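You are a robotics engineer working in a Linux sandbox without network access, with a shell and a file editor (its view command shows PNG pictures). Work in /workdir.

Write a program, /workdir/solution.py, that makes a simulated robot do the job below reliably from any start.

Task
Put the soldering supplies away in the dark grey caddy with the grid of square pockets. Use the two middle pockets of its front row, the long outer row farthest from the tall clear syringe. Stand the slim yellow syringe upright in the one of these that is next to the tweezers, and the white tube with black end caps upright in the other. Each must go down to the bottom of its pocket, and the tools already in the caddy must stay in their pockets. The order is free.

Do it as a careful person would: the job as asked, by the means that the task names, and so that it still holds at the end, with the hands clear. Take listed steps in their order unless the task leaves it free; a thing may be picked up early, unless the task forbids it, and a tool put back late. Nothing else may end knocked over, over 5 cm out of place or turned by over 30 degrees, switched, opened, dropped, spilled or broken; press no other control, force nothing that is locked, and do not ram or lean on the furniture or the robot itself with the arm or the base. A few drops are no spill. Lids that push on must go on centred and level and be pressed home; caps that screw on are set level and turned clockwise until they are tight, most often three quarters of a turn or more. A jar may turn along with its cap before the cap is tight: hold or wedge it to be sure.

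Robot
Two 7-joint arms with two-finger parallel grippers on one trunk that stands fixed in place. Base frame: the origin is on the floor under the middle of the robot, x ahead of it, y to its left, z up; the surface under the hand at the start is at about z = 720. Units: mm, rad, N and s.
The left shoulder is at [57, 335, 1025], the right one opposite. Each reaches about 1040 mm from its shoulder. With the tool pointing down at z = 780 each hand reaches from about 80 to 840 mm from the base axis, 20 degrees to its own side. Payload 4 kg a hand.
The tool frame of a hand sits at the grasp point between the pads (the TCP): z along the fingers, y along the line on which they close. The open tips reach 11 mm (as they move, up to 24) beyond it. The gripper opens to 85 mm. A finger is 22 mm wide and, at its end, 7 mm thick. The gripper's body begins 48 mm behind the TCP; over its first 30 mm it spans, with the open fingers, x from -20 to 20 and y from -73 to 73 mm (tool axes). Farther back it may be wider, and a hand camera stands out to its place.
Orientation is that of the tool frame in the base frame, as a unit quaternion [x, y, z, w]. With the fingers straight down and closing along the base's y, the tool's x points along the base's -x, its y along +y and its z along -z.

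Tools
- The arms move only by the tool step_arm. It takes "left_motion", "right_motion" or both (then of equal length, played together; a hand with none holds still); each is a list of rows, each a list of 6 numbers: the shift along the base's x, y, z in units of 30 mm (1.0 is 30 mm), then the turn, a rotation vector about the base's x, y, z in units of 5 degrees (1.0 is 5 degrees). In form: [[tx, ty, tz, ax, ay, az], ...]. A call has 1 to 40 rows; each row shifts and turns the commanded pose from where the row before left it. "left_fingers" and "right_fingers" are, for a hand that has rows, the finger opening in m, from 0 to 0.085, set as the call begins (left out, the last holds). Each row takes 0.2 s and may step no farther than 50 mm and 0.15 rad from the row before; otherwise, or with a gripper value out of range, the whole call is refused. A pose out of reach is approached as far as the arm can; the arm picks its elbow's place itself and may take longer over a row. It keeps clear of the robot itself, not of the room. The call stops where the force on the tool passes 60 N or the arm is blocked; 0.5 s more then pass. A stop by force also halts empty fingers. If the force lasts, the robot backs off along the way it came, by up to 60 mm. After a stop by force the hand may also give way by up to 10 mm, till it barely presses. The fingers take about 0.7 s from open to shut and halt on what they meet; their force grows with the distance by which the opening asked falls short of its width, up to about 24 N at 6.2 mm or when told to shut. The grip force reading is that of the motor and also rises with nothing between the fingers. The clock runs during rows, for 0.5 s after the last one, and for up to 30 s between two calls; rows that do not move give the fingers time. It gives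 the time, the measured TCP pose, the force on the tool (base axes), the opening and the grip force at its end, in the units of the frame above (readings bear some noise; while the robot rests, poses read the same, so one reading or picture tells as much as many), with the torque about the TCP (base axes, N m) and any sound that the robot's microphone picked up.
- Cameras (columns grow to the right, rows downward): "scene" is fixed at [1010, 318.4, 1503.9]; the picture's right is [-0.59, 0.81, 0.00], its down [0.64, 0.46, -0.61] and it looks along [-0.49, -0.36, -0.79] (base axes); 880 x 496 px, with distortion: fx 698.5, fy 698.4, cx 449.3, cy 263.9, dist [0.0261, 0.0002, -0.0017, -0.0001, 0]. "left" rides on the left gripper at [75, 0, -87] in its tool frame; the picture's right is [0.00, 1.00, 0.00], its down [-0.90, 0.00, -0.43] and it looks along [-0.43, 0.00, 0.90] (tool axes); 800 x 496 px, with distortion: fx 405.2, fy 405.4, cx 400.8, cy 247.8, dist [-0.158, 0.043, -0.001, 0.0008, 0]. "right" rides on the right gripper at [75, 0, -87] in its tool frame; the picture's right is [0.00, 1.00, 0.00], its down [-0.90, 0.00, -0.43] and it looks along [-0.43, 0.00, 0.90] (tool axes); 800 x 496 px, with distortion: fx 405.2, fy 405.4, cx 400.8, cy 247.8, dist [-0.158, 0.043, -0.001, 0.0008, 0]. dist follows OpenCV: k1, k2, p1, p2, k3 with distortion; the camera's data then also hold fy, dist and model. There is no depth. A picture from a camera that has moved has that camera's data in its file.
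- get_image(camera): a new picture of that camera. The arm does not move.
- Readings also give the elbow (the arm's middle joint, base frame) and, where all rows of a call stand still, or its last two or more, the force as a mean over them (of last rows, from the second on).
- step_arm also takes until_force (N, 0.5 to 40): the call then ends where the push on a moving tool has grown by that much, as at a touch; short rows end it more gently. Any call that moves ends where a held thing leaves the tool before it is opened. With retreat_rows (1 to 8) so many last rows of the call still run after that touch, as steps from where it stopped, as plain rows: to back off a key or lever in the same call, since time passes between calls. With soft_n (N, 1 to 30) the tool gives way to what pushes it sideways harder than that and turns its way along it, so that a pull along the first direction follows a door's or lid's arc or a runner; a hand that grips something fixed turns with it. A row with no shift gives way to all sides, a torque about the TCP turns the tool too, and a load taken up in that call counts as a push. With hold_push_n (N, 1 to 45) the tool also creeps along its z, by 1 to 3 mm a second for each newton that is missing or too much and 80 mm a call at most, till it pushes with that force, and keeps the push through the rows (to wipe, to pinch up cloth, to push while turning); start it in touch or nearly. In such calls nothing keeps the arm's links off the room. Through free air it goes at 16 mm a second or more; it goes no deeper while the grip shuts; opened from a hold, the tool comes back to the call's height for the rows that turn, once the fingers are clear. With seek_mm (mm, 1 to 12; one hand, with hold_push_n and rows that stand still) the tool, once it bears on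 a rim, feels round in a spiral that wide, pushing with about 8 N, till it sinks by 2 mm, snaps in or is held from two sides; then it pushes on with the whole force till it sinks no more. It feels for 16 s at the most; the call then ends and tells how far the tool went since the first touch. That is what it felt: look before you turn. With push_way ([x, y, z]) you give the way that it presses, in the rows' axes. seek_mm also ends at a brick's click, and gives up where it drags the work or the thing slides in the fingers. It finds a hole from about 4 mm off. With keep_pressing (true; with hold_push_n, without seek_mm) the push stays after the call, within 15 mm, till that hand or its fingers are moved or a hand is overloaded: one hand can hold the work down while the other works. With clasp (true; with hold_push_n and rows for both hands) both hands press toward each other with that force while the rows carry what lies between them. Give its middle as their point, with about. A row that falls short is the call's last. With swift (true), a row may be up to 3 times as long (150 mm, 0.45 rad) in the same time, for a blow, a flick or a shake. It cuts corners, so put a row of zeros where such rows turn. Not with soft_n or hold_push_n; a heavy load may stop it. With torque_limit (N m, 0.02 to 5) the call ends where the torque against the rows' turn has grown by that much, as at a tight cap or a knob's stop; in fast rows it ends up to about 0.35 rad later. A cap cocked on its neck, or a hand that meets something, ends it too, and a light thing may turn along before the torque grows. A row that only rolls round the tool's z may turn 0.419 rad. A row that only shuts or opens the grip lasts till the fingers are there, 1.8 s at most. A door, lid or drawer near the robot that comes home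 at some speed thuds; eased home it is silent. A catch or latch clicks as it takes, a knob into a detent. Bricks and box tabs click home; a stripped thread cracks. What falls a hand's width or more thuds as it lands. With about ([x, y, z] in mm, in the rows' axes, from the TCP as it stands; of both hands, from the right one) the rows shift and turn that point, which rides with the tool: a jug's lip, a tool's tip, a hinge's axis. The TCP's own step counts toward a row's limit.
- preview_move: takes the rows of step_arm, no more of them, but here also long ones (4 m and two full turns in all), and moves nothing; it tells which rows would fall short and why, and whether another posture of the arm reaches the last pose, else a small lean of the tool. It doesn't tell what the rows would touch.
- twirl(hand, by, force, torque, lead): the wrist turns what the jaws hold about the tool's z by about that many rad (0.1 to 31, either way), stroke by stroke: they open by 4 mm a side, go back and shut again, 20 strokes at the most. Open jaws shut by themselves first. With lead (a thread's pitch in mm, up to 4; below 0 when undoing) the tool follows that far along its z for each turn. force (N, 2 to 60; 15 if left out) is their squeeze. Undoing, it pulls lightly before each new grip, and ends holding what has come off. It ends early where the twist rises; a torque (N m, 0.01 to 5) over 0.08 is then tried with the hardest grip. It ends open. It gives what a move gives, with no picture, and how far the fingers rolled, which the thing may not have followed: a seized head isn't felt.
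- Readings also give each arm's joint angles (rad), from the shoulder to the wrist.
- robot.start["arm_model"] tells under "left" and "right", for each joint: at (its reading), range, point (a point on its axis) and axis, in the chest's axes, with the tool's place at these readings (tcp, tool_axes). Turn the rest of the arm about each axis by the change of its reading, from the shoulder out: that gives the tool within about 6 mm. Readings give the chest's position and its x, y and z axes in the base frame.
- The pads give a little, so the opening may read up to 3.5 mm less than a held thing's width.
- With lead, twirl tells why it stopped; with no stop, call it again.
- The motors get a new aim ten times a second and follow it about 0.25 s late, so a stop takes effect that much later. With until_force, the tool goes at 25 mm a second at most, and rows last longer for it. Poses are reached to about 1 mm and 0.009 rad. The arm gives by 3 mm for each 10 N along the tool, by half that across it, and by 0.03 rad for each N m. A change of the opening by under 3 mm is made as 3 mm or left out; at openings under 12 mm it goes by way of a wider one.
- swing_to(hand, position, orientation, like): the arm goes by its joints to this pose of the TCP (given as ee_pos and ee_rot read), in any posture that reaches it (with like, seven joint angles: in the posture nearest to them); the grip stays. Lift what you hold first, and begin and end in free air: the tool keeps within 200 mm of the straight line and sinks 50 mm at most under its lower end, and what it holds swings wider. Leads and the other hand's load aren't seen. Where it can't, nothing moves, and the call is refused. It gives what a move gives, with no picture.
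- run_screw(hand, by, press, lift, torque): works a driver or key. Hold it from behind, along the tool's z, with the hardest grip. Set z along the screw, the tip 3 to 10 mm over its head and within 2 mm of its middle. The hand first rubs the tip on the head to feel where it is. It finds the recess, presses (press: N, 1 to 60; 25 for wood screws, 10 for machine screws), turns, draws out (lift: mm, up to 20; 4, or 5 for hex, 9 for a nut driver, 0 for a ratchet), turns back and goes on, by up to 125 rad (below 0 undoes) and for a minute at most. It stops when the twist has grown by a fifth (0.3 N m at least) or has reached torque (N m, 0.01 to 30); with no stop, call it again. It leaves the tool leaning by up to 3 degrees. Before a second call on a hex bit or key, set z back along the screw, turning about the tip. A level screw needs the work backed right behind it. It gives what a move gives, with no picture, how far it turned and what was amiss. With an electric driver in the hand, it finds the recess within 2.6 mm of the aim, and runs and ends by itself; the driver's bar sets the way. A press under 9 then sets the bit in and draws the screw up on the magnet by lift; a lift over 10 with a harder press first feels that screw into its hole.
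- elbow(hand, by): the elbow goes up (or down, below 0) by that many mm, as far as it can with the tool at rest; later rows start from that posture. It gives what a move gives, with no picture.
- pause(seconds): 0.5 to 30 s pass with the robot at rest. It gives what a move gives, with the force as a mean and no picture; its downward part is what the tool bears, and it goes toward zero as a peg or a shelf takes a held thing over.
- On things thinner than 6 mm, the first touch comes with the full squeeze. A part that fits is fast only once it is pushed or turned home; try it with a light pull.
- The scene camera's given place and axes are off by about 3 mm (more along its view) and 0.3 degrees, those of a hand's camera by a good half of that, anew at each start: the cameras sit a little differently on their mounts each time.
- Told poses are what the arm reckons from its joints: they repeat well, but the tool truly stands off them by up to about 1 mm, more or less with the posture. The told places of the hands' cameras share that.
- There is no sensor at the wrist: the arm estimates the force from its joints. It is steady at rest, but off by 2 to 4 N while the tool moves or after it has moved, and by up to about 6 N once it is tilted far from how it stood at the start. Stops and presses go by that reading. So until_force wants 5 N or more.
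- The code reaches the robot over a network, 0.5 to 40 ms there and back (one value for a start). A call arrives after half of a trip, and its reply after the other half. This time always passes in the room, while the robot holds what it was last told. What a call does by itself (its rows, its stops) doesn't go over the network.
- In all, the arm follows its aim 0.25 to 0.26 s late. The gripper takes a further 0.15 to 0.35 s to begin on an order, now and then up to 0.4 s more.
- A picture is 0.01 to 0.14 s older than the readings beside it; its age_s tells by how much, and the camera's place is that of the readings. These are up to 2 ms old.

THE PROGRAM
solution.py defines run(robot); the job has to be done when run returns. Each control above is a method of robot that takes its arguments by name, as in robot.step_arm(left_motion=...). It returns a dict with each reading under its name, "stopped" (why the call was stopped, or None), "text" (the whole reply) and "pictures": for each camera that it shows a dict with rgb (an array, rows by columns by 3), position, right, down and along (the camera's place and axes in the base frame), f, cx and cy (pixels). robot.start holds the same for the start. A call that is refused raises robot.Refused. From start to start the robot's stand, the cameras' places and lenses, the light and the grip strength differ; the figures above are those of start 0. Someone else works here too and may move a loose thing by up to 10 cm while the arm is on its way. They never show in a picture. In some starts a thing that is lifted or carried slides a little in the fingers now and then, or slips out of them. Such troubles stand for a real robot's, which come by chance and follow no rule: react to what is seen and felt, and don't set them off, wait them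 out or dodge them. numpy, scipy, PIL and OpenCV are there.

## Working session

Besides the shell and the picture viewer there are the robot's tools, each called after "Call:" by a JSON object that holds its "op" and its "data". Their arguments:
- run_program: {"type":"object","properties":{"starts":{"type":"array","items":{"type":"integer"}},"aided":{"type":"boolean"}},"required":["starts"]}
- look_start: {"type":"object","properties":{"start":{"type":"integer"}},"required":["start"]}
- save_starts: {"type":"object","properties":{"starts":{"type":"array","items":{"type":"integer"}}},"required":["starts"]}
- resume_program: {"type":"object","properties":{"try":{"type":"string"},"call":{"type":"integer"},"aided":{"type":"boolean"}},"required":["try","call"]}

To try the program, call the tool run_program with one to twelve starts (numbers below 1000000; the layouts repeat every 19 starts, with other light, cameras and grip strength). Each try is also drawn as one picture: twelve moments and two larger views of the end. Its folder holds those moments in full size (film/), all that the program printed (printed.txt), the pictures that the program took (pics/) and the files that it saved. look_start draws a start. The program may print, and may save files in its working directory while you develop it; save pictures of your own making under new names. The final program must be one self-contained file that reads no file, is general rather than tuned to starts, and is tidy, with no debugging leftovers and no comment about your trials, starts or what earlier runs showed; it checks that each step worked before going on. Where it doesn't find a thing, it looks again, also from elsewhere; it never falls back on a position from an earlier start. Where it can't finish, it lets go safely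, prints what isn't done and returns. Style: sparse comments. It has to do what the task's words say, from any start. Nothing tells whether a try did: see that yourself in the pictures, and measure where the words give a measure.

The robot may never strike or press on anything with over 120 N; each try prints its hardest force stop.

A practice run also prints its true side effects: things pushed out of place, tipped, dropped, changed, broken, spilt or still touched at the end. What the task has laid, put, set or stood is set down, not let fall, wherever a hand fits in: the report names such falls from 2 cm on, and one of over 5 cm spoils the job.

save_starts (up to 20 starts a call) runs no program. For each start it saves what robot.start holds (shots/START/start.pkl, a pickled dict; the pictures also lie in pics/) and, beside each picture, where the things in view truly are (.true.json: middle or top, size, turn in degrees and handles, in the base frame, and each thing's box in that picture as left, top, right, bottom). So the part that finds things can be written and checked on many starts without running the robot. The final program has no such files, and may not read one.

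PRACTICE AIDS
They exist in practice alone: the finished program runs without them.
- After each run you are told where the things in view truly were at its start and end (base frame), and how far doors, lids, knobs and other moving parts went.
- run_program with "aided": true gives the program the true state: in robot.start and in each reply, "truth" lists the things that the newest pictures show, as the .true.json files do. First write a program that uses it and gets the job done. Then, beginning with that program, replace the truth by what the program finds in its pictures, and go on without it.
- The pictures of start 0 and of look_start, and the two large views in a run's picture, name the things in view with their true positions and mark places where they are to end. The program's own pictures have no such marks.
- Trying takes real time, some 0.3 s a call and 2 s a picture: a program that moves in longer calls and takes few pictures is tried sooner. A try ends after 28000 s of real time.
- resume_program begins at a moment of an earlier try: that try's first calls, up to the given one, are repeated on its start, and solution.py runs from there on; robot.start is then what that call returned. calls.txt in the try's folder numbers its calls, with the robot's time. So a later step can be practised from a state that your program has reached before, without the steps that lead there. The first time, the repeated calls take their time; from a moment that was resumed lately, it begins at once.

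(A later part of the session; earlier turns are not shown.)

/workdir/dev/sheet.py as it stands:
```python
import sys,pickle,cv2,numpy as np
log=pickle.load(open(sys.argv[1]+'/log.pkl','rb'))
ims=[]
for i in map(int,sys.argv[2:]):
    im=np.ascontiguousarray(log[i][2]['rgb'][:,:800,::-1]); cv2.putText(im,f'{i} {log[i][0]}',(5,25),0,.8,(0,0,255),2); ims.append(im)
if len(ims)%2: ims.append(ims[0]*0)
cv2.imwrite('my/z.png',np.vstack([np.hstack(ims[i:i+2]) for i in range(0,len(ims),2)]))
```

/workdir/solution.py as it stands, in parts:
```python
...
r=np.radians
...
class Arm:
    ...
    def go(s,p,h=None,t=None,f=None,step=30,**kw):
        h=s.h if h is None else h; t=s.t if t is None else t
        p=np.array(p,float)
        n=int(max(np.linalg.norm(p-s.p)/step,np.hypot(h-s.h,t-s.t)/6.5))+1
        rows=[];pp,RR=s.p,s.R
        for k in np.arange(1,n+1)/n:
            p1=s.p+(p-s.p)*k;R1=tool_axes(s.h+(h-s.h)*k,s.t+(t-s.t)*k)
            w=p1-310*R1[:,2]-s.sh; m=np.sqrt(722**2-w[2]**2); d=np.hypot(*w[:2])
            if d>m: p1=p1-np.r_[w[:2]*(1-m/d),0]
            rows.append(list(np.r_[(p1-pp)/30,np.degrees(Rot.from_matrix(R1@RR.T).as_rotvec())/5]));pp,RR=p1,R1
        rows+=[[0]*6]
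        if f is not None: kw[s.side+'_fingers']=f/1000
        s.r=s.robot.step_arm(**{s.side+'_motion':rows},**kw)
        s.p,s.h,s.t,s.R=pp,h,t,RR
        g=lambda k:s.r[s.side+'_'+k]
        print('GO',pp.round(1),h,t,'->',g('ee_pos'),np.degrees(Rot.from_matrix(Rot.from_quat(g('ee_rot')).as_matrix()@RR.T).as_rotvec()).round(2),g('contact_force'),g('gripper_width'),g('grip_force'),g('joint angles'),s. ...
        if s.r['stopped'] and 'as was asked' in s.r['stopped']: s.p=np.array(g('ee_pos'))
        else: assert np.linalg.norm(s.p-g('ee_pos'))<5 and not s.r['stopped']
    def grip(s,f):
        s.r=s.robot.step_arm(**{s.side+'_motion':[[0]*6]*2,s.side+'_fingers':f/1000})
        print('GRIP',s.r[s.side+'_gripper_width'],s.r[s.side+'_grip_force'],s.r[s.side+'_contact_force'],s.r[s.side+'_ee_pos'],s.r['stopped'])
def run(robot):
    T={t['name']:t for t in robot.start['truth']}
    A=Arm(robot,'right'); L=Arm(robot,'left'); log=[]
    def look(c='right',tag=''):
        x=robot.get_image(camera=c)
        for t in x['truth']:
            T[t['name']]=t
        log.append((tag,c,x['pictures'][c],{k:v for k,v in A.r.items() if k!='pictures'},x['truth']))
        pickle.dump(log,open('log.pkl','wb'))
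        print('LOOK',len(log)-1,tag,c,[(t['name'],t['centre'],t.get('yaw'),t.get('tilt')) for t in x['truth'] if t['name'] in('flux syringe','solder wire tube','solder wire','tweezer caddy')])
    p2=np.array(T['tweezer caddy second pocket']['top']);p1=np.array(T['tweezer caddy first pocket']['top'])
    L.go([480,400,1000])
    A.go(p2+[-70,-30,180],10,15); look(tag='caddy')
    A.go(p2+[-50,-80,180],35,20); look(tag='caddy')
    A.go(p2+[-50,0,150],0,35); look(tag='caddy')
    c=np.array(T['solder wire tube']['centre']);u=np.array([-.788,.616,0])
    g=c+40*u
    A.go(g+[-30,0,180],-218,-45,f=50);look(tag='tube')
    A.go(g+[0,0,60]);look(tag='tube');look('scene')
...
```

View /workdir/my/z.png

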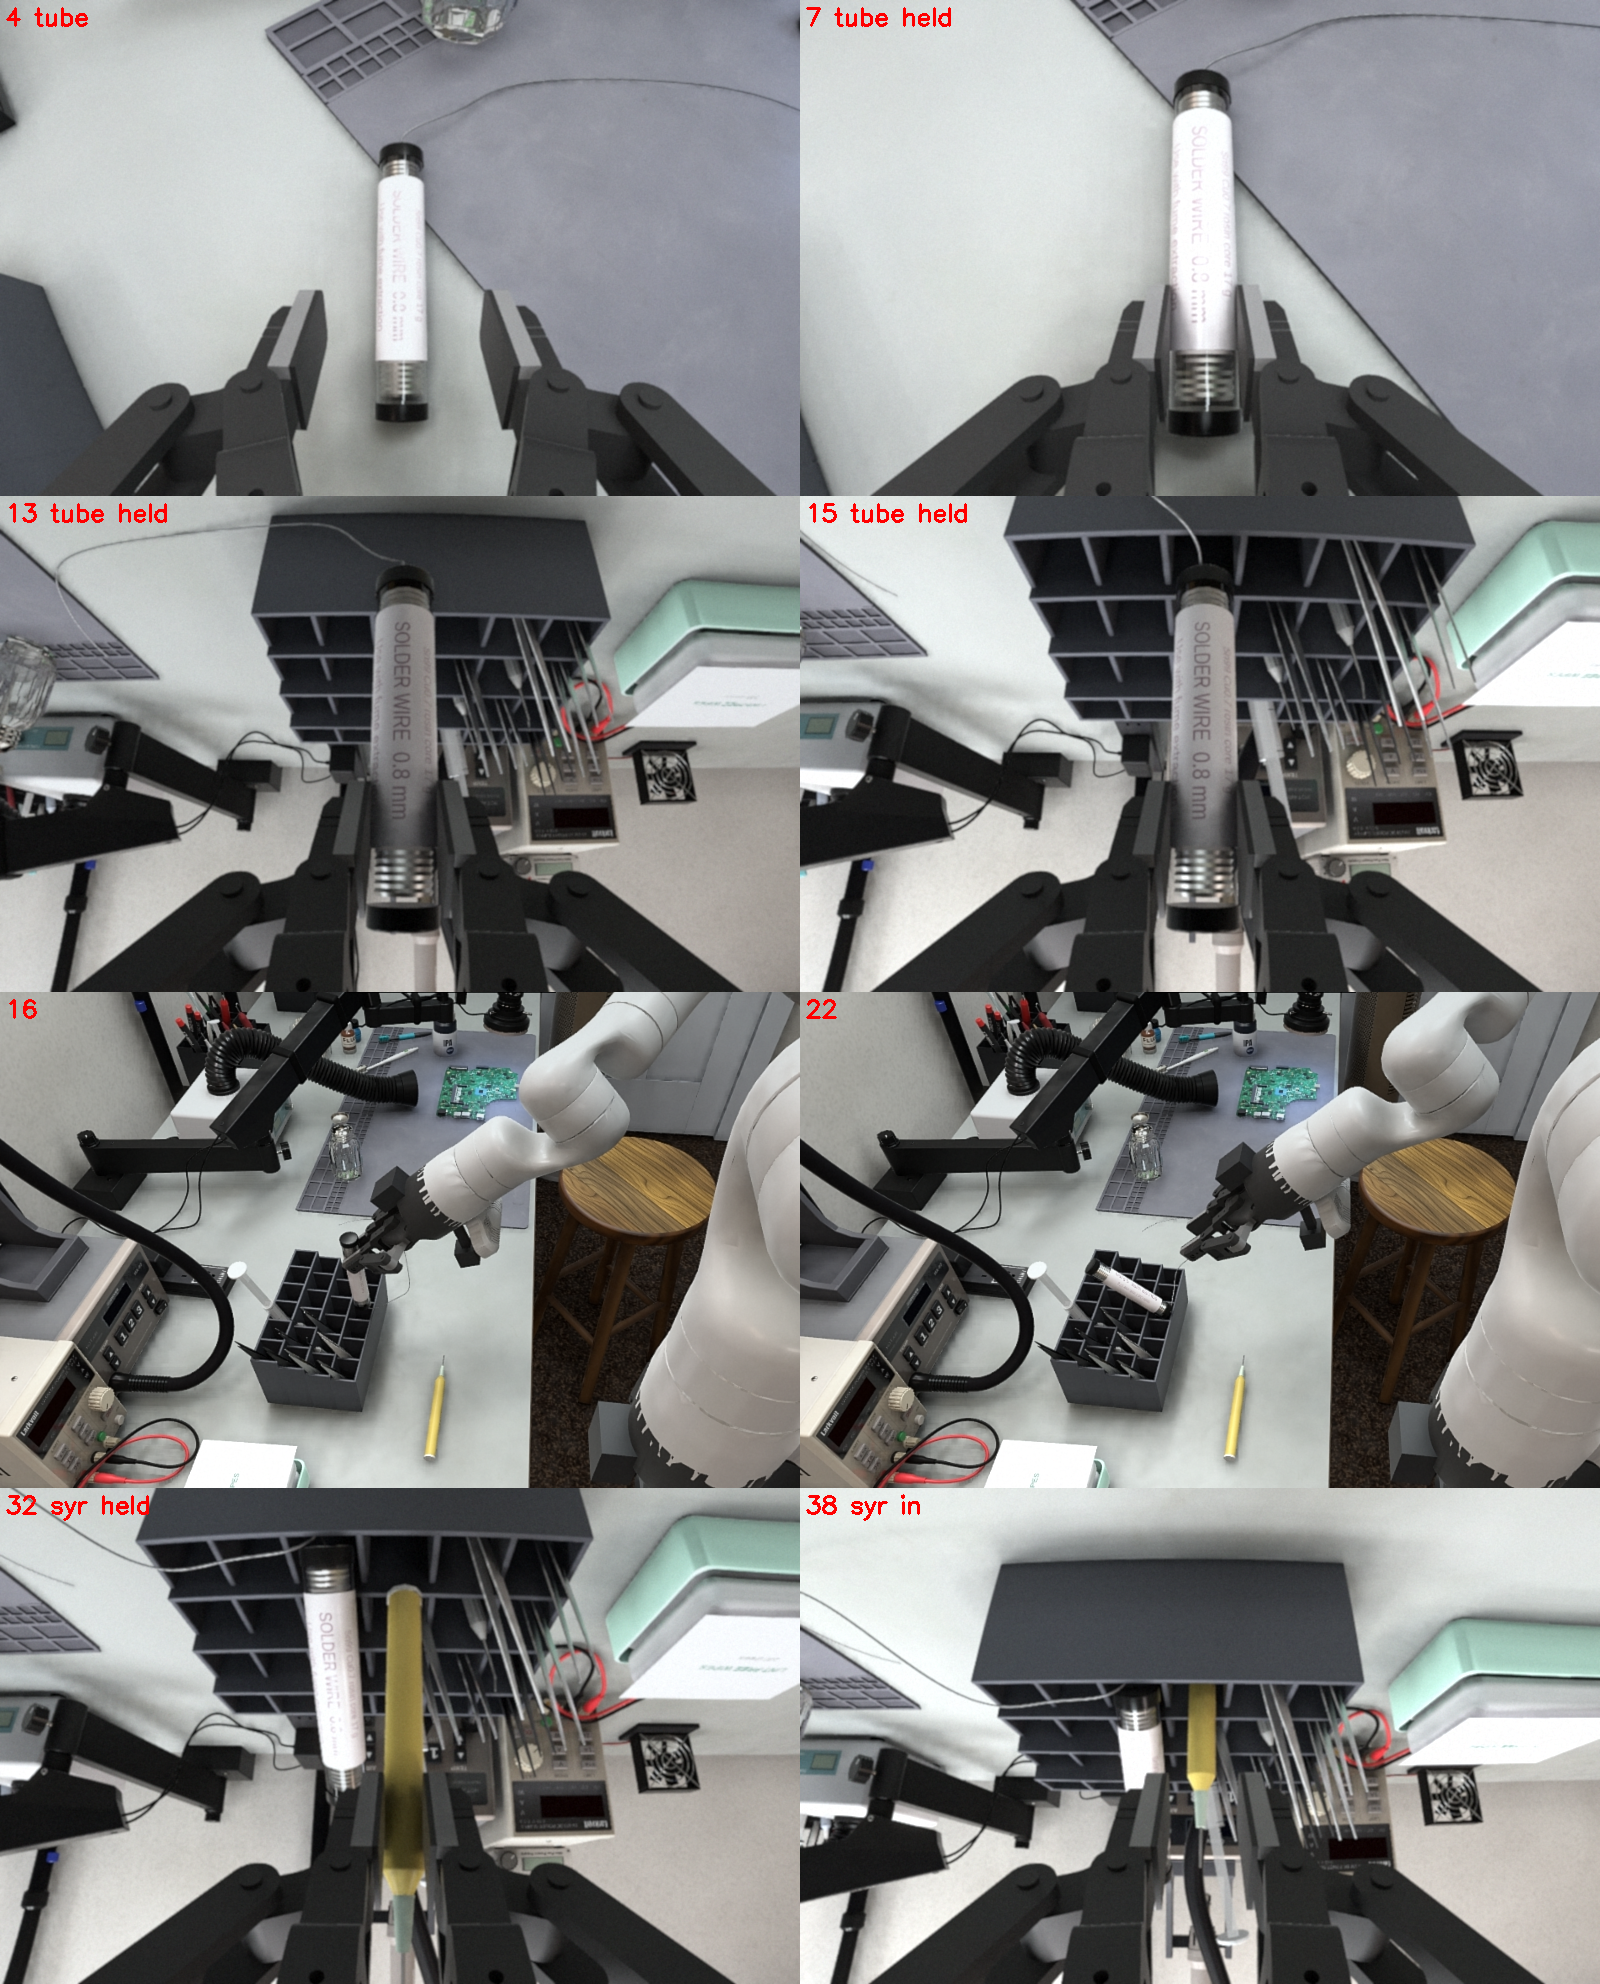

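```bash
cd /workdir; cp solution.py dev/probe1.py; sed -n 24,34p runs/005_start3/calls.txt; python3 - <<'EOF'
s=open('dev/probe1.py').read()
i=s.index("    p2=np.array")
s=s[:i]+'''    A.t=45
    A.go(A.p+[4,0,0]);look()
    A.go(A.p+[0,0,-30],until_force=8,step=3);look()
    A.go(A.p+[0,0,-62],until_force=8,step=3);look();look('scene')
    A.grip(34);look(tag='tube in')
    A.go(A.p-70*A.R[:,2]);look(tag='tube in');look('scene')
'''
open('solution.py','w').write(s)
EOF
```

```text
24 35.0 s get_image
25 37.0 s step_arm
26 37.0 s get_image
27 37.1 s get_image
28 38.2 s step_arm
29 38.3 s get_image
30 38.3 s get_image
31 40.1 s step_arm
32 40.1 s get_image
33 41.4 s step_arm
34 41.5 s get_image
```

Call:
{"op": "resume_program", "data": {"try": "005_start3", "call": 29, "aided": true}}

```text
start 3: the program ran to its end; ended at 50 s after 12 calls; force stops 0; side effects: none; picture: runs/006_start3/film.png
truly, at the start (base frame, mm): flux syringe middle [660.0, 174.0, 727.0], turned 0.0 degrees; tweezer caddy first pocket top [774.0, 115.0, 724.0], turned -90.0 degrees; solder wire tube middle [771.0, -148.0, 733.0], turned 52.0 degrees; tweezer caddy second pocket top [774.0, 84.0, 724.0], turned -90.0 degrees; ceramic tweezers middle [781.0, 155.0, 790.0], turned -135.0 degrees; solder wire middle [750.0, -337.0, 725.0]; glass dispenser dish middle [885.0, -285.0, 841.0], slid to -0.0 (shut 0.0, open 6.0); glass dispenser pump cap middle [885.0, -285.0, 817.0], turned -110.0 degrees; glass alcohol dispenser middle [885.0, -285.0, 771.0], turned -110.0 degrees; ring light lead middle [690.0, -594.0, 902.0]; straight tweezers middle [779.0, 184.0, 782.0], turned -135.0 degrees; microscope boom middle [961.0, -372.0, 920.0], turned to 0.0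 degrees (shut -4.0, open 18.0); microscope head arm middle [773.0, -586.0, 951.0], turned to -0.0 degrees (shut -35.0, open 35.0); silicone work mat middle [751.0, -526.0, 722.0], turned -90.0 degrees; video microscope middle [621.0, -634.0, 1011.0], slid to -0.0 (shut -20.0, open 20.0); straight tweezers middle [811.0, 186.0, 795.0], turned -136.0 degrees
truly, at the end (base frame, mm): flux syringe middle [660.0, 174.0, 727.0], turned 0.0 degrees; tweezer caddy first pocket top [774.0, 115.0, 724.0], turned -90.0 degrees; solder wire tube middle [776.0, 87.0, 793.0], turned -98.0 degrees; tweezer caddy second pocket top [774.0, 84.0, 724.0], turned -90.0 degrees; ceramic tweezers middle [781.0, 155.0, 790.0], turned -135.0 degrees; straight tweezers middle [811.0, 124.0, 795.0], turned -136.0 degrees; steel pick middle [808.0, 151.0, 782.0], turned -135.0 degrees; straight tweezers middle [779.0, 184.0, 782.0], turned -135.0 degrees; steel probe middle [840.0, 121.0, 789.0], turned -135.0 degrees; straight tweezers middle [811.0, 186.0, 795.0], turned -136.0 degrees; straight tweezers middle [839.0, 152.0, 794.0], turned -136.0 degrees; large syringe middle [876.0, 125.0, 837.0], turned -136.0 degrees; tweezer caddy middle [820.0, 100.0, 770.0], turned -90.0 degrees; solder wire middle [771.0, -28.0, 752.0]; coated tweezers middle [840.0, 184.0, 798.0], turned -136.0 degrees; coated tweezers middle [873.0, 183.0, 806.0], turned -135.0 degrees
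truly, parts that move: glass dispenser dish slides from 0 (shut) to 6 (open) mm: -0 at the start, -0 to -0 on the way, -0 at the end; microscope boom turns from -4 (shut) to 18 (open) degrees: 0 at the start, 0 to 0 on the way, 0 at the end; microscope head arm turns from -35 (shut) to 35 (open) degrees: -0 at the start, -0 to -0 on the way, -0 at the end; video microscope slides from -20 (shut) to 20 (open) mm: -0 at the start, -0 to -0 on the way, -0 at the end; microscope boom link turns from -18 (shut) to 4 (open) degrees: -0 at the start, -0 to -0 on the way, -0 at the end; elbow lock knob turns from 0 (shut) to 180 (open) degrees: 0 at the start, 0 to 0 on the way, 0 at the end
GO [763.3  84.6 910.4] 0 45 -> [763.2, 84.7, 910.3] [0.21 0.08 0.09] [-1.7, 2.4, -1.7] 21.7 30.5 [0.487, 1.052, -0.557, 0.993, 1.349, 0.904, 1.73] None []
LOOK 0  right [('flux syringe', [660.0, 174.0, 727.0], 0.0, 90), ('solder wire tube', [776.0, 85.0, 870.0], -74.0, 2), ('tweezer caddy', [820.0, 100.0, 770.0], -90.0, 0), ('solder wire', [764.0, -59.0, 745.0], None, None)]
GO [763.3  84.6 880.4] 0 45 -> [763.0, 85.1, 880.7] [0.11 0.08 0.04] [-1.0, 2.9, -0.7] 21.7 31.0 [0.496, 1.084, -0.525, 1.016, 1.381, 0.866, 1.669] None []
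LOOK 1  right [('flux syringe', [660.0, 174.0, 727.0], 0.0, 90), ('solder wire tube', [776.0, 86.0, 840.0], -74.0, 2), ('tweezer caddy', [820.0, 100.0, 770.0], -90.0, 0), ('solder wire', [771.0, -58.0, 760.0], None, None)]
GO [763.3  84.6 818.4] 0 45 -> [763.5, 85.7, 832.5] [ 0.15 -0.39 -0.06] [-2.5, 2.2, 0.4] 21.7 30.7 [0.51, 1.148, -0.489, 1.04, 1.464, 0.817, 1.553] stopped in row 21 (right hand): the force on the tool changed by as much as was asked; the commanded pose now lies on the row's line, as far along as the tool got []
LOOK 2  right [('flux syringe', [660.0, 174.0, 727.0], 0.0, 90), ('solder wire tube', [776.0, 86.0, 792.0], -74.0, 1), ('tweezer caddy', [820.0, 100.0, 770.0], -90.0, 0), ('solder wire', [772.0, -29.0, 754.0], None, None)]
LOOK 3  scene [('flux syringe', [660.0, 174.0, 727.0], 0.0, 90), ('solder wire tube', [776.0, 86.0, 792.0], -74.0, 1), ('tweezer caddy', [820.0, 100.0, 770.0], -90.0, 0), ('solder wire', [772.0, -29.0, 754.0], None, None)]
GRIP 34.4 0.2 [-2.5, 2.0, -2.4] [762.8, 84.8, 829.5] None
LOOK 4 tube in right [('flux syringe', [660.0, 174.0, 727.0], 0.0, 90), ('solder wire tube', [776.0, 87.0, 793.0], -98.0, 1), ('tweezer caddy', [820.0, 100.0, 770.0], -90.0, 0), ('solder wire', [771.0, -28.0, 751.0], None, None)]
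GO [714.   85.7 882. ] 0 45 -> [713.1, 84.3, 879.6] [0.11 0.08 0.04] [-1.8, 1.9, -1.7] 34.4 0.1 [0.524, 1.002, -0.501, 1.21, 1.436, 0.864, 1.491] None []
LOOK 5 tube in right [('flux syringe', [660.0, 174.0, 727.0], 0.0, 90), ('solder wire tube', [776.0, 87.0, 793.0], -98.0, 1), ('tweezer caddy', [820.0, 100.0, 770.0], -90.0, 0), ('solder wire', [771.0, -28.0, 752.0], None, None)]
LOOK 6  scene [('flux syringe', [660.0, 174.0, 727.0], 0.0, 90), ('solder wire tube', [776.0, 87.0, 793.0], -98.0, 1), ('tweezer caddy', [820.0, 100.0, 770.0], -90.0, 0), ('solder wire', [771.0, -28.0, 752.0], None, None)]
```

```bash
cd /workdir; python3 - <<'EOF'
s=open('dev/probe1.py').read()
i=s.index("    p2=np.array")
s=s[:i]+'''    A.t=45
    A.go(A.p+[3,0,0])
    A.go(A.p+[0,0,-92],until_force=8,step=3);look()
    A.go(A.p+[0,0,-10],until_force=8,step=1);look()
    A.go(A.p+[0,0,-10],until_force=8,step=1);look()
    A.grip(34);look(tag='tube in')
    A.go(A.p-70*A.R[:,2]);look(tag='tube in');look('scene')
    robot.pause(seconds=3);look()
    print(T['solder wire tube'],T['solder wire'])
'''
open('solution.py','w').write(s)
EOF
```

```text
(no output)
```

Call:
{"op": "resume_program", "data": {"try": "005_start3", "call": 29, "aided": true}}

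```text
start 3: the program ran to its end; ended at 59 s after 14 calls; force stops 0; side effects: none; picture: runs/007_start3/film.png
truly, at the start (base frame, mm): flux syringe middle [660.0, 174.0, 727.0], turned 0.0 degrees; tweezer caddy first pocket top [774.0, 115.0, 724.0], turned -90.0 degrees; solder wire tube middle [771.0, -148.0, 733.0], turned 52.0 degrees; tweezer caddy second pocket top [774.0, 84.0, 724.0], turned -90.0 degrees; ceramic tweezers middle [781.0, 155.0, 790.0], turned -135.0 degrees; solder wire middle [750.0, -337.0, 725.0]; glass dispenser dish middle [885.0, -285.0, 841.0], slid to -0.0 (shut 0.0, open 6.0); glass dispenser pump cap middle [885.0, -285.0, 817.0], turned -110.0 degrees; glass alcohol dispenser middle [885.0, -285.0, 771.0], turned -110.0 degrees; ring light lead middle [690.0, -594.0, 902.0]; straight tweezers middle [779.0, 184.0, 782.0], turned -135.0 degrees; microscope boom middle [961.0, -372.0, 920.0], turned to 0.0 degrees (shut -4.0, open 18.0); microscope head arm middle [773.0, -586.0, 951.0], turned to -0.0 degrees (shut -35.0, open 35.0); silicone work mat middle [751.0, -526.0, 722.0], turned -90.0 degrees; video microscope middle [621.0, -634.0, 1011.0], slid to -0.0 (shut -20.0, open 20.0); straight tweezers middle [811.0, 186.0, 795.0], turned -136.0 degrees
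truly, at the end (base frame, mm): flux syringe middle [660.0, 174.0, 727.0], turned 0.0 degrees; tweezer caddy first pocket top [774.0, 116.0, 724.0], turned -90.0 degrees; solder wire tube middle [776.0, 88.0, 793.0], turned -81.0 degrees; tweezer caddy second pocket top [773.0, 85.0, 724.0], turned -90.0 degrees; ceramic tweezers middle [781.0, 155.0, 790.0], turned -135.0 degrees; straight tweezers middle [811.0, 124.0, 795.0], turned -139.0 degrees; steel pick middle [808.0, 151.0, 782.0], turned -134.0 degrees; straight tweezers middle [779.0, 184.0, 782.0], turned -135.0 degrees; large syringe middle [860.0, 125.0, 838.0], turned -139.0 degrees; steel probe middle [840.0, 121.0, 789.0], turned -136.0 degrees; straight tweezers middle [811.0, 186.0, 795.0], turned -136.0 degrees; straight tweezers middle [840.0, 152.0, 794.0], turned -135.0 degrees; solder wire middle [770.0, -21.0, 751.0]; tweezer caddy middle [820.0, 100.0, 770.0], turned -90.0 degrees; coated tweezers middle [841.0, 184.0, 798.0], turned -136.0 degrees; coated tweezers middle [873.0, 183.0, 806.0], turned -135.0 degrees
truly, parts that move: glass dispenser dish slides from 0 (shut) to 6 (open) mm: -0 at the start, -0 to -0 on the way, -0 at the end; microscope boom turns from -4 (shut) to 18 (open) degrees: 0 at the start, 0 to 0 on the way, 0 at the end; microscope head arm turns from -35 (shut) to 35 (open) degrees: -0 at the start, -0 to -0 on the way, -0 at the end; video microscope slides from -20 (shut) to 20 (open) mm: -0 at the start, -0 to -0 on the way, -0 at the end
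0 45 -> [762.9, 85.7, 832.2] [ 0.41 -0.9  -0.08] [-1.9, 2.2, 0.8] 21.7 30.7 [0.515, 1.143, -0.473, 1.054, 1.475, 0.806, 1.529] stopped in row 12 (right hand): the force on the tool changed by as much as was asked; the commanded pose now lies on the row's line, as far along as the tool got []
LOOK 1  right [('flux syringe', [660.0, 174.0, 727.0], 0.0, 90), ('solder wire tube', [776.0, 86.0, 792.0], -74.0, 1), ('tweezer caddy', [820.0, 100.0, 770.0], -90.0, 0), ('solder wire', [772.0, -22.0, 753.0], None, None)]
GO [762.9  85.7 822.2] 0 45 -> [763.3, 86.3, 832.4] [ 0.41 -0.9  -0.08] [-2.8, 2.2, 0.7] 21.7 30.9 [0.517, 1.143, -0.469, 1.051, 1.471, 0.805, 1.531] stopped in row 11 (right hand): the force on the tool changed by as much as was asked; the commanded pose now lies on the row's line, as far along as the tool got []
LOOK 2  right [('flux syringe', [660.0, 174.0, 727.0], 0.0, 90), ('solder wire tube', [776.0, 87.0, 792.0], -74.0, 1), ('tweezer caddy', [820.0, 100.0, 770.0], -90.0, 0), ('solder wire', [771.0, -21.0, 753.0], None, None)]
GRIP 34.4 0.0 [-2.7, 1.9, -2.1] [763.4, 86.3, 829.3] None
LOOK 3 tube in right [('flux syringe', [660.0, 174.0, 727.0], 0.0, 90), ('solder wire tube', [776.0, 88.0, 793.0], -81.0, 2), ('tweezer caddy', [820.0, 100.0, 770.0], -90.0, 0), ('solder wire', [770.0, -21.0, 751.0], None, None)]
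GO [713.8  86.3 881.9] 0 45 -> [714.3, 85.2, 879.5] [ 0.41 -0.9  -0.08] [-1.7, 2.1, -0.9] 34.4 0.2 [0.538, 0.998, -0.475, 1.223, 1.456, 0.846, 1.454] None []
LOOK 4 tube in right [('flux syringe', [660.0, 174.0, 727.0], 0.0, 90), ('solder wire tube', [776.0, 88.0, 793.0], -81.0, 2), ('solder wire', [770.0, -21.0, 751.0], None, None), ('tweezer caddy', [820.0, 100.0, 770.0], -90.0, 0)]
LOOK 5  scene [('flux syringe', [660.0, 174.0, 727.0], 0.0, 90), ('solder wire tube', [776.0, 88.0, 793.0], -81.0, 2), ('solder wire', [770.0, -21.0, 751.0], None, None), ('tweezer caddy', [820.0, 100.0, 770.0], -90.0, 0)]
LOOK 6  right [('flux syringe', [660.0, 174.0, 727.0], 0.0, 90), ('solder wire tube', [776.0, 88.0, 793.0], -81.0, 2), ('solder wire', [770.0, -21.0, 751.0], None, None), ('tweezer caddy', [820.0, 100.0, 770.0], -90.0, 0)]
{'name': 'solder wire tube', 'centre': [776.0, 88.0, 793.0], 'size': [22.0, 22.0, 123.0], 'yaw': -81.0, 'tilt': 2, 'foot_top_z': [731.0, 855.0]} {'name': 'solder wire', 'centre': [770.0, -21.0, 751.0], 'corners': [[859.0, -101.0, 723.0], [774.0, 87.0, 733.0], [760.0, 80.0, 741.0], [783.0, -121.0, 722.0]], 'top_z': 798.0}
```

```bash
cd /workdir; python3 dev/sheet.py runs/007_start3 0 2 4 5
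```

```text
(no output)
```

View /workdir/my/z.png

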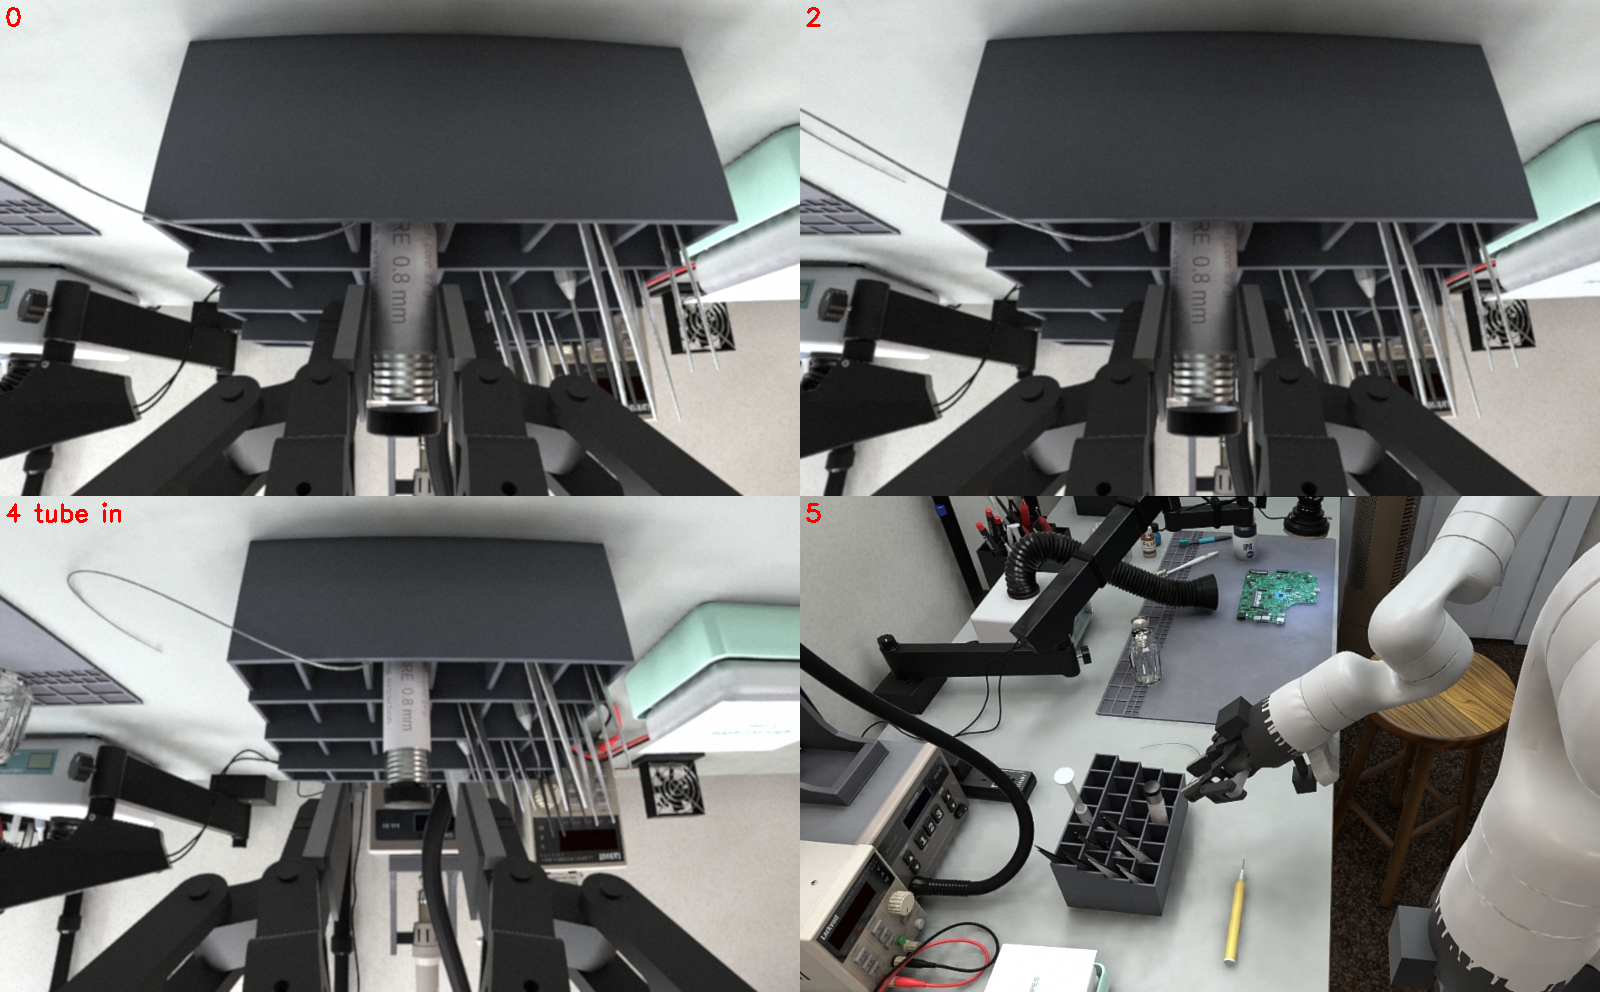

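```bash
cd /workdir; python3 - <<'EOF'
s=open('dev/probe1.py').read()
i=s.index("def run(robot)")
s=s[:i]
a=s.index("        print('GO'"); b=s.index("    def grip")
s=s[:a]+'''        note(s,'go')
        if s.r['stopped'] and 'as was asked' in s.r['stopped']: s.p=np.array(g('ee_pos'))
        elif np.linalg.norm(s.p-g('ee_pos'))>6 or s.r['stopped']:
            print(s.r['text']); raise Fail
    def grip(s,f):
        s.r=s.robot.step_arm(**{s.side+'_motion':[[0]*6]*2,s.side+'_fingers':f/1000}); note(s,'grip')
class Fail(Exception): pass
T={};HELD=[None]
def note(s,tag):
    g=lambda k:s.r[s.side+'_'+k]
    ch=[]
    for t in s.r['truth']:
        n=t['name']
        if n in('flux syringe','solder wire tube','tweezer caddy','glass alcohol dispenser'):
            if n==HELD[0]:
                R=Rot.from_quat(g('ee_rot')).as_matrix()
                ch.append(('inhand',((t['centre']-np.array(g('ee_pos')))@R).round().tolist(),t['tilt']))
            elif n in T and np.linalg.norm(np.subtract(t['centre'],T[n]['centre']))>2: ch.append(('MOVED',n,T[n]['centre'],T[n]['yaw'],t['centre'],t['yaw'],t['tilt']))
        T[n]=t
    print(s.r['time'],tag,g('ee_pos'),round(s.h),s.t,g('gripper_width'),g('grip_force'),(s.r['stopped'] or '')[:70],ch)
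def run(robot):
    log=[]
    try: job(robot,log)
    except Fail:
        for k in range(2):
            x=robot.get_image(camera='scene'); print('FAIL',[t for t in x['truth'] if t['name']==HELD[0]]); robot.pause(seconds=3)
    pickle.dump(log,open('log.pkl','wb'))
def job(robot,log):
    T.update({t['name']:t for t in robot.start['truth']})
    A=Arm(robot,'right'); L=Arm(robot,'left')
    def look(c='right',tag=''):
        x=robot.get_image(camera=c); A.r['truth']=x['truth']; note(A,'look '+tag)
        log.append((tag,c,x['pictures'][c],{k:v for k,v in A.r.items() if k!='pictures'},x['truth']))
    c0=np.array(T['flux syringe']['centre'])
    L.go([480,380,1000])
    A.go(c0+[40,-130,180],10,15); look(tag='caddy')
    def pick(name,off,pitch,f):
        for k in range(3):
            c=np.array(T[name]['centre']); h=T[name]['yaw']-90
            if k==0 and name=='solder wire tube' and pitch<0: h=-100
            g=c+off*np.array([np.cos(r(h)),np.sin(r(h)),0])
            A.go(g+[0,0,130],h,pitch,f=f);look(tag='over')
            A.go(g+[0,0,50]);look(tag='near')
            if np.linalg.norm(c-T[name]['centre'])<5: break
            A.go(g+[0,0,130])
        A.go(g+[0,0,5],until_force=6,step=3)
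        A.go(A.p+[0,0,3]); HELD[0]=name
        A.grip(0);look(tag='held')
    def put(pk,d,s):
        p=np.array(T[pk]['top'])
        A.go(A.p+[0,0,40])
        A.go(p+[-100,-20,s+90],0,45);look(tag='before')
        p=np.array(T[pk]['top'])
        A.go(p+[-d,0,s+88]);look(tag='hover');look('scene')
        e=p-T[HELD[0]]['centre'];e[2]=0
        A.go(A.p+e)
        A.go(A.p+[0,0,-96],until_force=8,step=3);look(tag='down')
        A.grip(A.r['right_gripper_width']+8); n=HELD[0]; HELD[0]=None
        A.go(A.p+[-80,0,25]);look(tag='in');look('scene')
        print('END',T[n])
    pick('flux syringe',27,-45,40)
    put('tweezer caddy first pocket',19,103)
    pick('solder wire tube',0,20,50)
    z=A.p[2]
    A.go(A.p+[0,0,15])
    q=np.array(T['tweezer caddy']['centre'])+[-140,-90,0];q[2]=z+15
    A.go(q,-100,10)
    A.go(q-[0,0,22],until_force=6,step=3)
    A.grip(50);HELD[0]=None
    A.go(A.p+[0,0,40]);look(tag='laid')
    pick('solder wire tube',40,-45,50)
    put('tweezer caddy second pocket',14,102)
    A.go(A.p+[-100,0,100]);look(tag='end');look('scene')
'''
open('solution.py','w').write(s)
open('dev/probe2.py','w').write(s)
EOF
```

```text
(no output)
```

Call:
{"op": "run_program", "data": {"starts": [3], "aided": true}}

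```text
start 3: the program ran to its end; ended at 39 s after 23 calls; force stops 0; side effects: flux syringe is still touched; picture: runs/008_start3/film.png
truly, at the start (base frame, mm): flux syringe middle [660.0, 174.0, 727.0], turned 0.0 degrees; tweezer caddy first pocket top [774.0, 115.0, 724.0], turned -90.0 degrees; solder wire tube middle [771.0, -148.0, 733.0], turned 52.0 degrees; tweezer caddy second pocket top [774.0, 84.0, 724.0], turned -90.0 degrees; ceramic tweezers middle [781.0, 155.0, 790.0], turned -135.0 degrees; solder wire middle [750.0, -337.0, 725.0]; glass dispenser dish middle [885.0, -285.0, 841.0], slid to -0.0 (shut 0.0, open 6.0); glass dispenser pump cap middle [885.0, -285.0, 817.0], turned -110.0 degrees; glass alcohol dispenser middle [885.0, -285.0, 771.0], turned -110.0 degrees; ring light lead middle [690.0, -594.0, 902.0]; straight tweezers middle [779.0, 184.0, 782.0], turned -135.0 degrees; microscope boom middle [961.0, -372.0, 920.0], turned to 0.0 degrees (shut -4.0, open 18.0); microscope head arm middle [773.0, -586.0, 951.0], turned to -0.0 degrees (shut -35.0, open 35.0); silicone work mat middle [751.0, -526.0, 722.0], turned -90.0 degrees; video microscope middle [621.0, -634.0, 1011.0], slid to -0.0 (shut -20.0, open 20.0); straight tweezers middle [811.0, 186.0, 795.0], turned -136.0 degrees
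truly, at the end (base frame, mm): flux syringe middle [775.0, 116.0, 800.0], turned 90.0 degrees; tweezer caddy first pocket top [774.0, 115.0, 724.0], turned -90.0 degrees; solder wire tube middle [771.0, -148.0, 733.0], turned 52.0 degrees; tweezer caddy second pocket top [774.0, 84.0, 724.0], turned -90.0 degrees; ceramic tweezers middle [781.0, 155.0, 790.0], turned -136.0 degrees; straight tweezers middle [811.0, 124.0, 795.0], turned -136.0 degrees; steel pick middle [808.0, 151.0, 782.0], turned -135.0 degrees; straight tweezers middle [779.0, 184.0, 782.0], turned -135.0 degrees; straight tweezers middle [811.0, 186.0, 795.0], turned -136.0 degrees; steel probe middle [840.0, 121.0, 789.0], turned -135.0 degrees; straight tweezers middle [839.0, 152.0, 794.0], turned -136.0 degrees; tweezer caddy middle [820.0, 100.0, 770.0], turned -90.0 degrees; coated tweezers middle [840.0, 184.0, 798.0], turned -136.0 degrees; large syringe middle [876.0, 125.0, 837.0], turned -136.0 degrees; coated tweezers middle [873.0, 183.0, 806.0], turned -135.0 degrees; lint-free wipe middle [856.0, 351.0, 791.0], its own corners [[800.0, 416.0, 791.0], [804.0, 281.0, 791.0], [912.0, 285.0, 791.0], [908.0, 420.0, 791.0]], 100% lying open
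truly, parts that move: glass dispenser dish slides from 0 (shut) to 6 (open) mm: -0 at the start, -0 to -0 on the way, -0 at the end; microscope boom turns from -4 (shut) to 18 (open) degrees: 0 at the start, 0 to 0 on the way, 0 at the end; microscope head arm turns from -35 (shut) to 35 (open) degrees: -0 at the start, -0 to -0 on the way, -0 at the end; video microscope slides from -20 (shut) to 20 (open) mm: -0 at the start, -0 to -0 on the way, -0 at the end; microscope boom link turns from -18 (shut) to 4 (open) degrees: -0 at the start, -0 to -0 on the way, -0 at the end
1.8 go [480.0, 380.0, 999.6] 0 0 85.2 0.1  []
4.7 go [699.6, 44.8, 907.5] 10 15 85.2 0.0  []
4.7 look caddy [699.6, 44.8, 907.5] 10 15 85.2 0.0  []
9.0 go [660.2, 147.7, 857.6] -90 -45 40.0 0.1  []
9.0 look over [660.2, 147.7, 857.6] -90 -45 40.0 0.1  []
10.4 go [660.0, 147.5, 776.6] -90 -45 40.0 0.2  []
10.4 look near [660.0, 147.5, 776.6] -90 -45 40.0 0.2  []
14.1 go [660.7, 147.8, 743.8] -90 -45 40.0 0.1 stopped in row 15 (right hand): the force on the tool changed by as mu []
15.0 go [659.4, 147.9, 747.3] -90 -45 40.0 0.1  []
16.5 grip [659.5, 147.9, 747.3] -90 -45 13.6 30.8  [('inhand', [4.0, -0.0, 33.0], 90)]
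16.5 look held [659.5, 147.9, 747.3] -90 -45 13.6 30.8  [('inhand', [4.0, -0.0, 33.0], 90)]
17.7 go [659.7, 147.3, 787.3] -90 -45 13.6 31.0  [('inhand', [5.0, 0.0, 33.0], 90)]
22.4 go [673.6, 94.9, 917.2] 0 45 13.6 30.7  [('inhand', [4.0, 1.0, 33.0], 1)]
22.4 look before [673.6, 94.9, 917.2] 0 45 13.6 30.7  [('inhand', [4.0, 1.0, 33.0], 1)]
23.8 go [754.8, 114.8, 914.6] 0 45 13.6 31.0  [('inhand', [5.0, 0.0, 33.0], 1)]
23.8 look hover [754.8, 114.8, 914.6] 0 45 13.6 31.0  [('inhand', [5.0, 0.0, 33.0], 1)]
23.8 look  [754.8, 114.8, 914.6] 0 45 13.6 31.0  [('inhand', [5.0, 0.0, 33.0], 1)]
24.9 go [753.3, 114.9, 914.4] 0 45 13.6 30.4  [('inhand', [5.0, 0.0, 33.0], 1)]
32.2 go [754.9, 116.1, 826.0] 0 45 13.6 30.6  [('inhand', [5.0, -0.0, 33.0], 1)]
time: 32.2
left_ee_pos: [479.9, 379.7, 999.9]
left_ee_rot: [0.0, 1.0, 0.0, 0.001]
left_contact_force: [0.9, -0.8, -1.9]
left_moment: [-0.01, 0.12, 0.12]
left_gripper_width: 85.2
left_grip_force: 0.1
left_joint angles: [-0.564, 0.384, -0.623, 1.616, 0.236, 1.216, 3.035]
left_elbow: [187.1, 417.9, 1416.1]
right_ee_pos: [754.9, 116.1, 826.0]
right_ee_rot: [0.001, 0.922, 0.001, 0.388]
right_contact_force: [-3.5, 0.8, 4.5]
right_moment: [-0.24, -0.41, 0.1]
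right_gripper_width: 13.6
right_grip_force: 30.6
right_joint angles: [0.637, 1.157, -0.298, 0.967, 1.278, 0.764, 1.593]
right_elbow: [372.0, -105.9, 1195.9]
right joints allow a turn about the tool's z of: [5.76, -1.396]
chest position: [-0.1, -0.1, 1024.9]
chest axes: [[1.0, 0.0, 0.0002], [0.0, 1.0, 0.0], [-0.0002, 0.0, 1.0]]
FAIL [{'name': 'flux syringe', 'centre': [775.0, 116.0, 800.0], 'size': [14.0, 14.0, 152.0], 'yaw': 90.0, 'tilt': 1, 'foot_top_z': [724.0, 875.0]}]
FAIL [{'name': 'flux syringe', 'centre': [775.0, 117.0, 800.0], 'size': [14.0, 14.0, 152.0], 'yaw': 90.0, 'tilt': 1, 'foot_top_z': [724.0, 875.0]}]
```

```bash
cd /workdir; cut -c1-220 runs/008_start3/printed.txt | grep -v look; python3 dev/sheet.py runs/008_start3 12 13 15 17 19 21 22 24
```

```text
1.8 go [480.0, 380.0, 999.6] 0 0 85.2 0.1  []
4.7 go [699.6, 44.8, 907.5] 10 15 85.2 0.0  []
9.0 go [660.2, 147.7, 857.6] -90 -45 40.0 0.1  []
10.4 go [660.0, 147.5, 776.6] -90 -45 40.0 0.2  []
14.1 go [660.7, 147.8, 743.8] -90 -45 40.0 0.1 stopped in row 15 (right hand): the force on the tool changed by as mu []
15.0 go [659.4, 147.9, 747.3] -90 -45 40.0 0.1  []
16.5 grip [659.5, 147.9, 747.3] -90 -45 13.6 30.8  [('inhand', [4.0, -0.0, 33.0], 90)]
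17.7 go [659.7, 147.3, 787.3] -90 -45 13.6 31.0  [('inhand', [5.0, 0.0, 33.0], 90)]
22.4 go [673.6, 94.9, 917.2] 0 45 13.6 30.7  [('inhand', [4.0, 1.0, 33.0], 1)]
23.8 go [754.8, 114.8, 914.6] 0 45 13.6 31.0  [('inhand', [5.0, 0.0, 33.0], 1)]
24.9 go [753.3, 114.9, 914.4] 0 45 13.6 30.4  [('inhand', [5.0, 0.0, 33.0], 1)]
32.2 go [754.9, 116.1, 826.0] 0 45 13.6 30.6  [('inhand', [5.0, -0.0, 33.0], 1)]
time: 32.2
left_ee_pos: [479.9, 379.7, 999.9]
left_ee_rot: [0.0, 1.0, 0.0, 0.001]
left_contact_force: [0.9, -0.8, -1.9]
left_moment: [-0.01, 0.12, 0.12]
left_gripper_width: 85.2
left_grip_force: 0.1
left_joint angles: [-0.564, 0.384, -0.623, 1.616, 0.236, 1.216, 3.035]
left_elbow: [187.1, 417.9, 1416.1]
right_ee_pos: [754.9, 116.1, 826.0]
right_ee_rot: [0.001, 0.922, 0.001, 0.388]
right_contact_force: [-3.5, 0.8, 4.5]
right_moment: [-0.24, -0.41, 0.1]
right_gripper_width: 13.6
right_grip_force: 30.6
right_joint angles: [0.637, 1.157, -0.298, 0.967, 1.278, 0.764, 1.593]
right_elbow: [372.0, -105.9, 1195.9]
right joints allow a turn about the tool's z of: [5.76, -1.396]
chest position: [-0.1, -0.1, 1024.9]
chest axes: [[1.0, 0.0, 0.0002], [0.0, 1.0, 0.0], [-0.0002, 0.0, 1.0]]
FAIL [{'name': 'flux syringe', 'centre': [775.0, 116.0, 800.0], 'size': [14.0, 14.0, 152.0], 'yaw': 90.0, 'tilt': 1, 'foot_top_z': [724.0, 875.0]}]
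FAIL [{'name': 'flux syringe', 'centre': [775.0, 117.0, 800.0], 'size': [14.0, 14.0, 152.0], 'yaw': 90.0, 'tilt': 1, 'foot_top_z': [724.0, 875.0]}]Traceback (most recent call last):
  File "/workdir/dev/sheet.py", line 5, in <module>
    im=np.ascontiguousarray(log[i][2]['rgb'][:,:800,::-1]); cv2.putText(im,f'{i} {log[i][0]}',(5,25),0,.8,(0,0,255),2); ims.append(im)
                            ~~~^^^
IndexError: list index out of range
```

View /workdir/my/z.png

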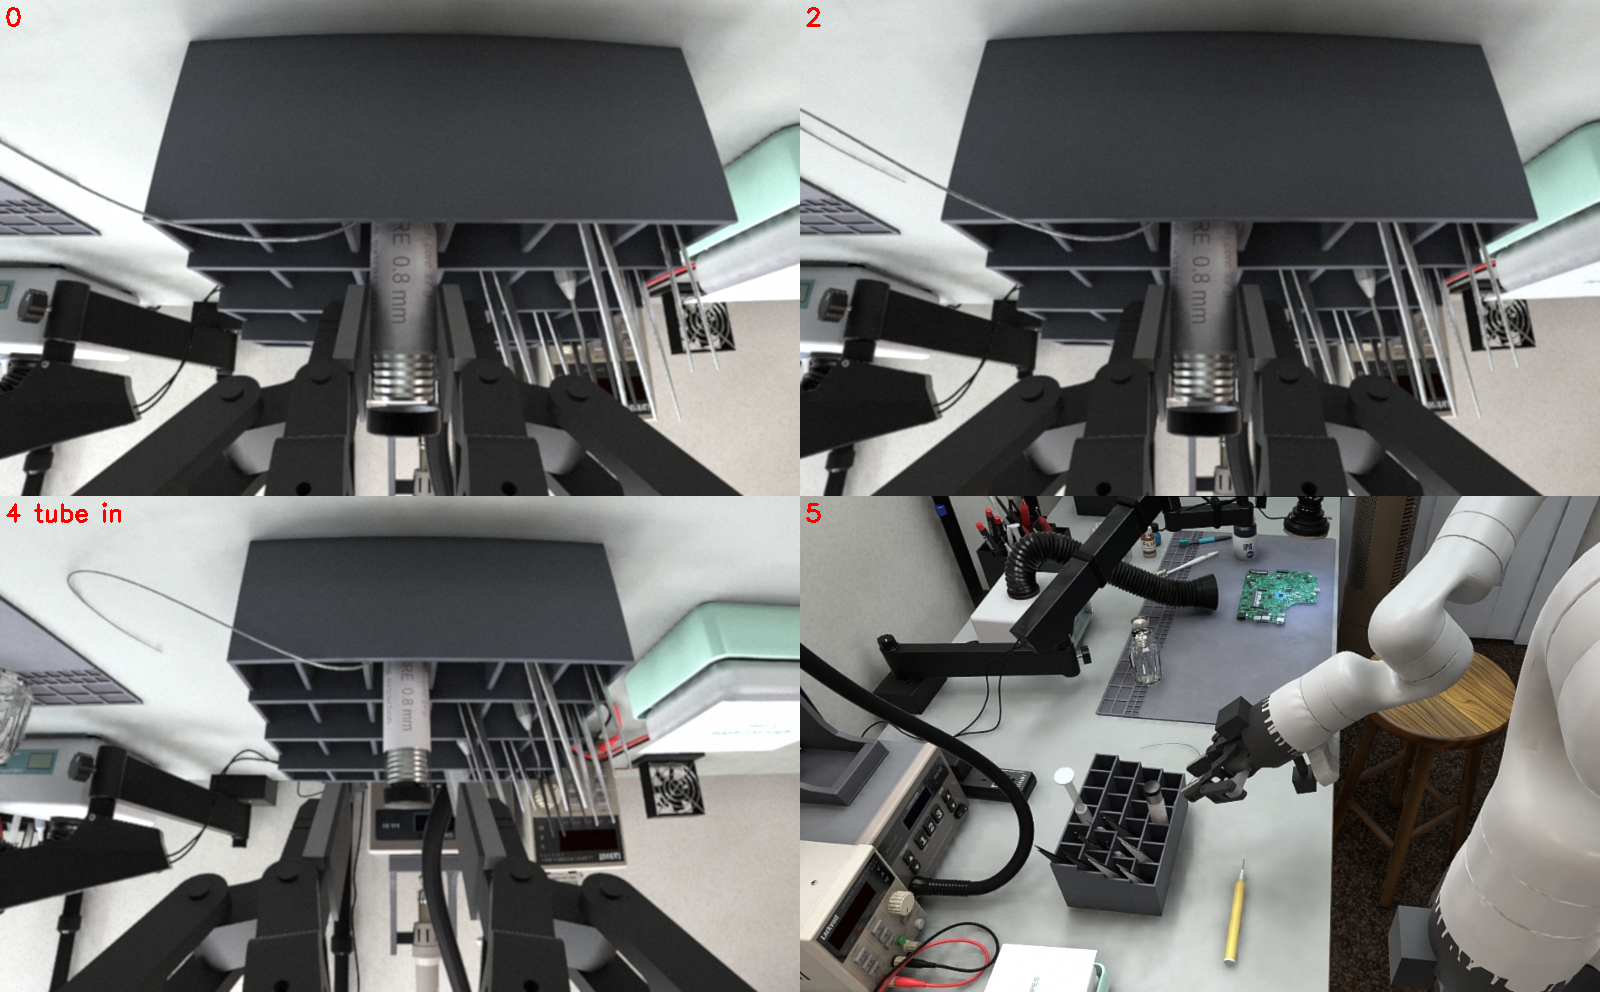

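```bash
cd /workdir; sed -i "s/if s.r\['stopped'\] and 'as was asked' in s.r\['stopped'\]: s.p=np.array(g('ee_pos'))/if s.r['stopped'] and 'as was asked' in s.r['stopped']: s.p=np.array(g('ee_pos'))/; s/>6 or/>12 or/; s/A.go(A.p+\[0,0,-96\],until_force=8,step=3)/A.go(A.p+[0,0,-104],until_force=6,step=3)/" solution.py; cp solution.py dev/probe2.py
```

```text
(no output)
```

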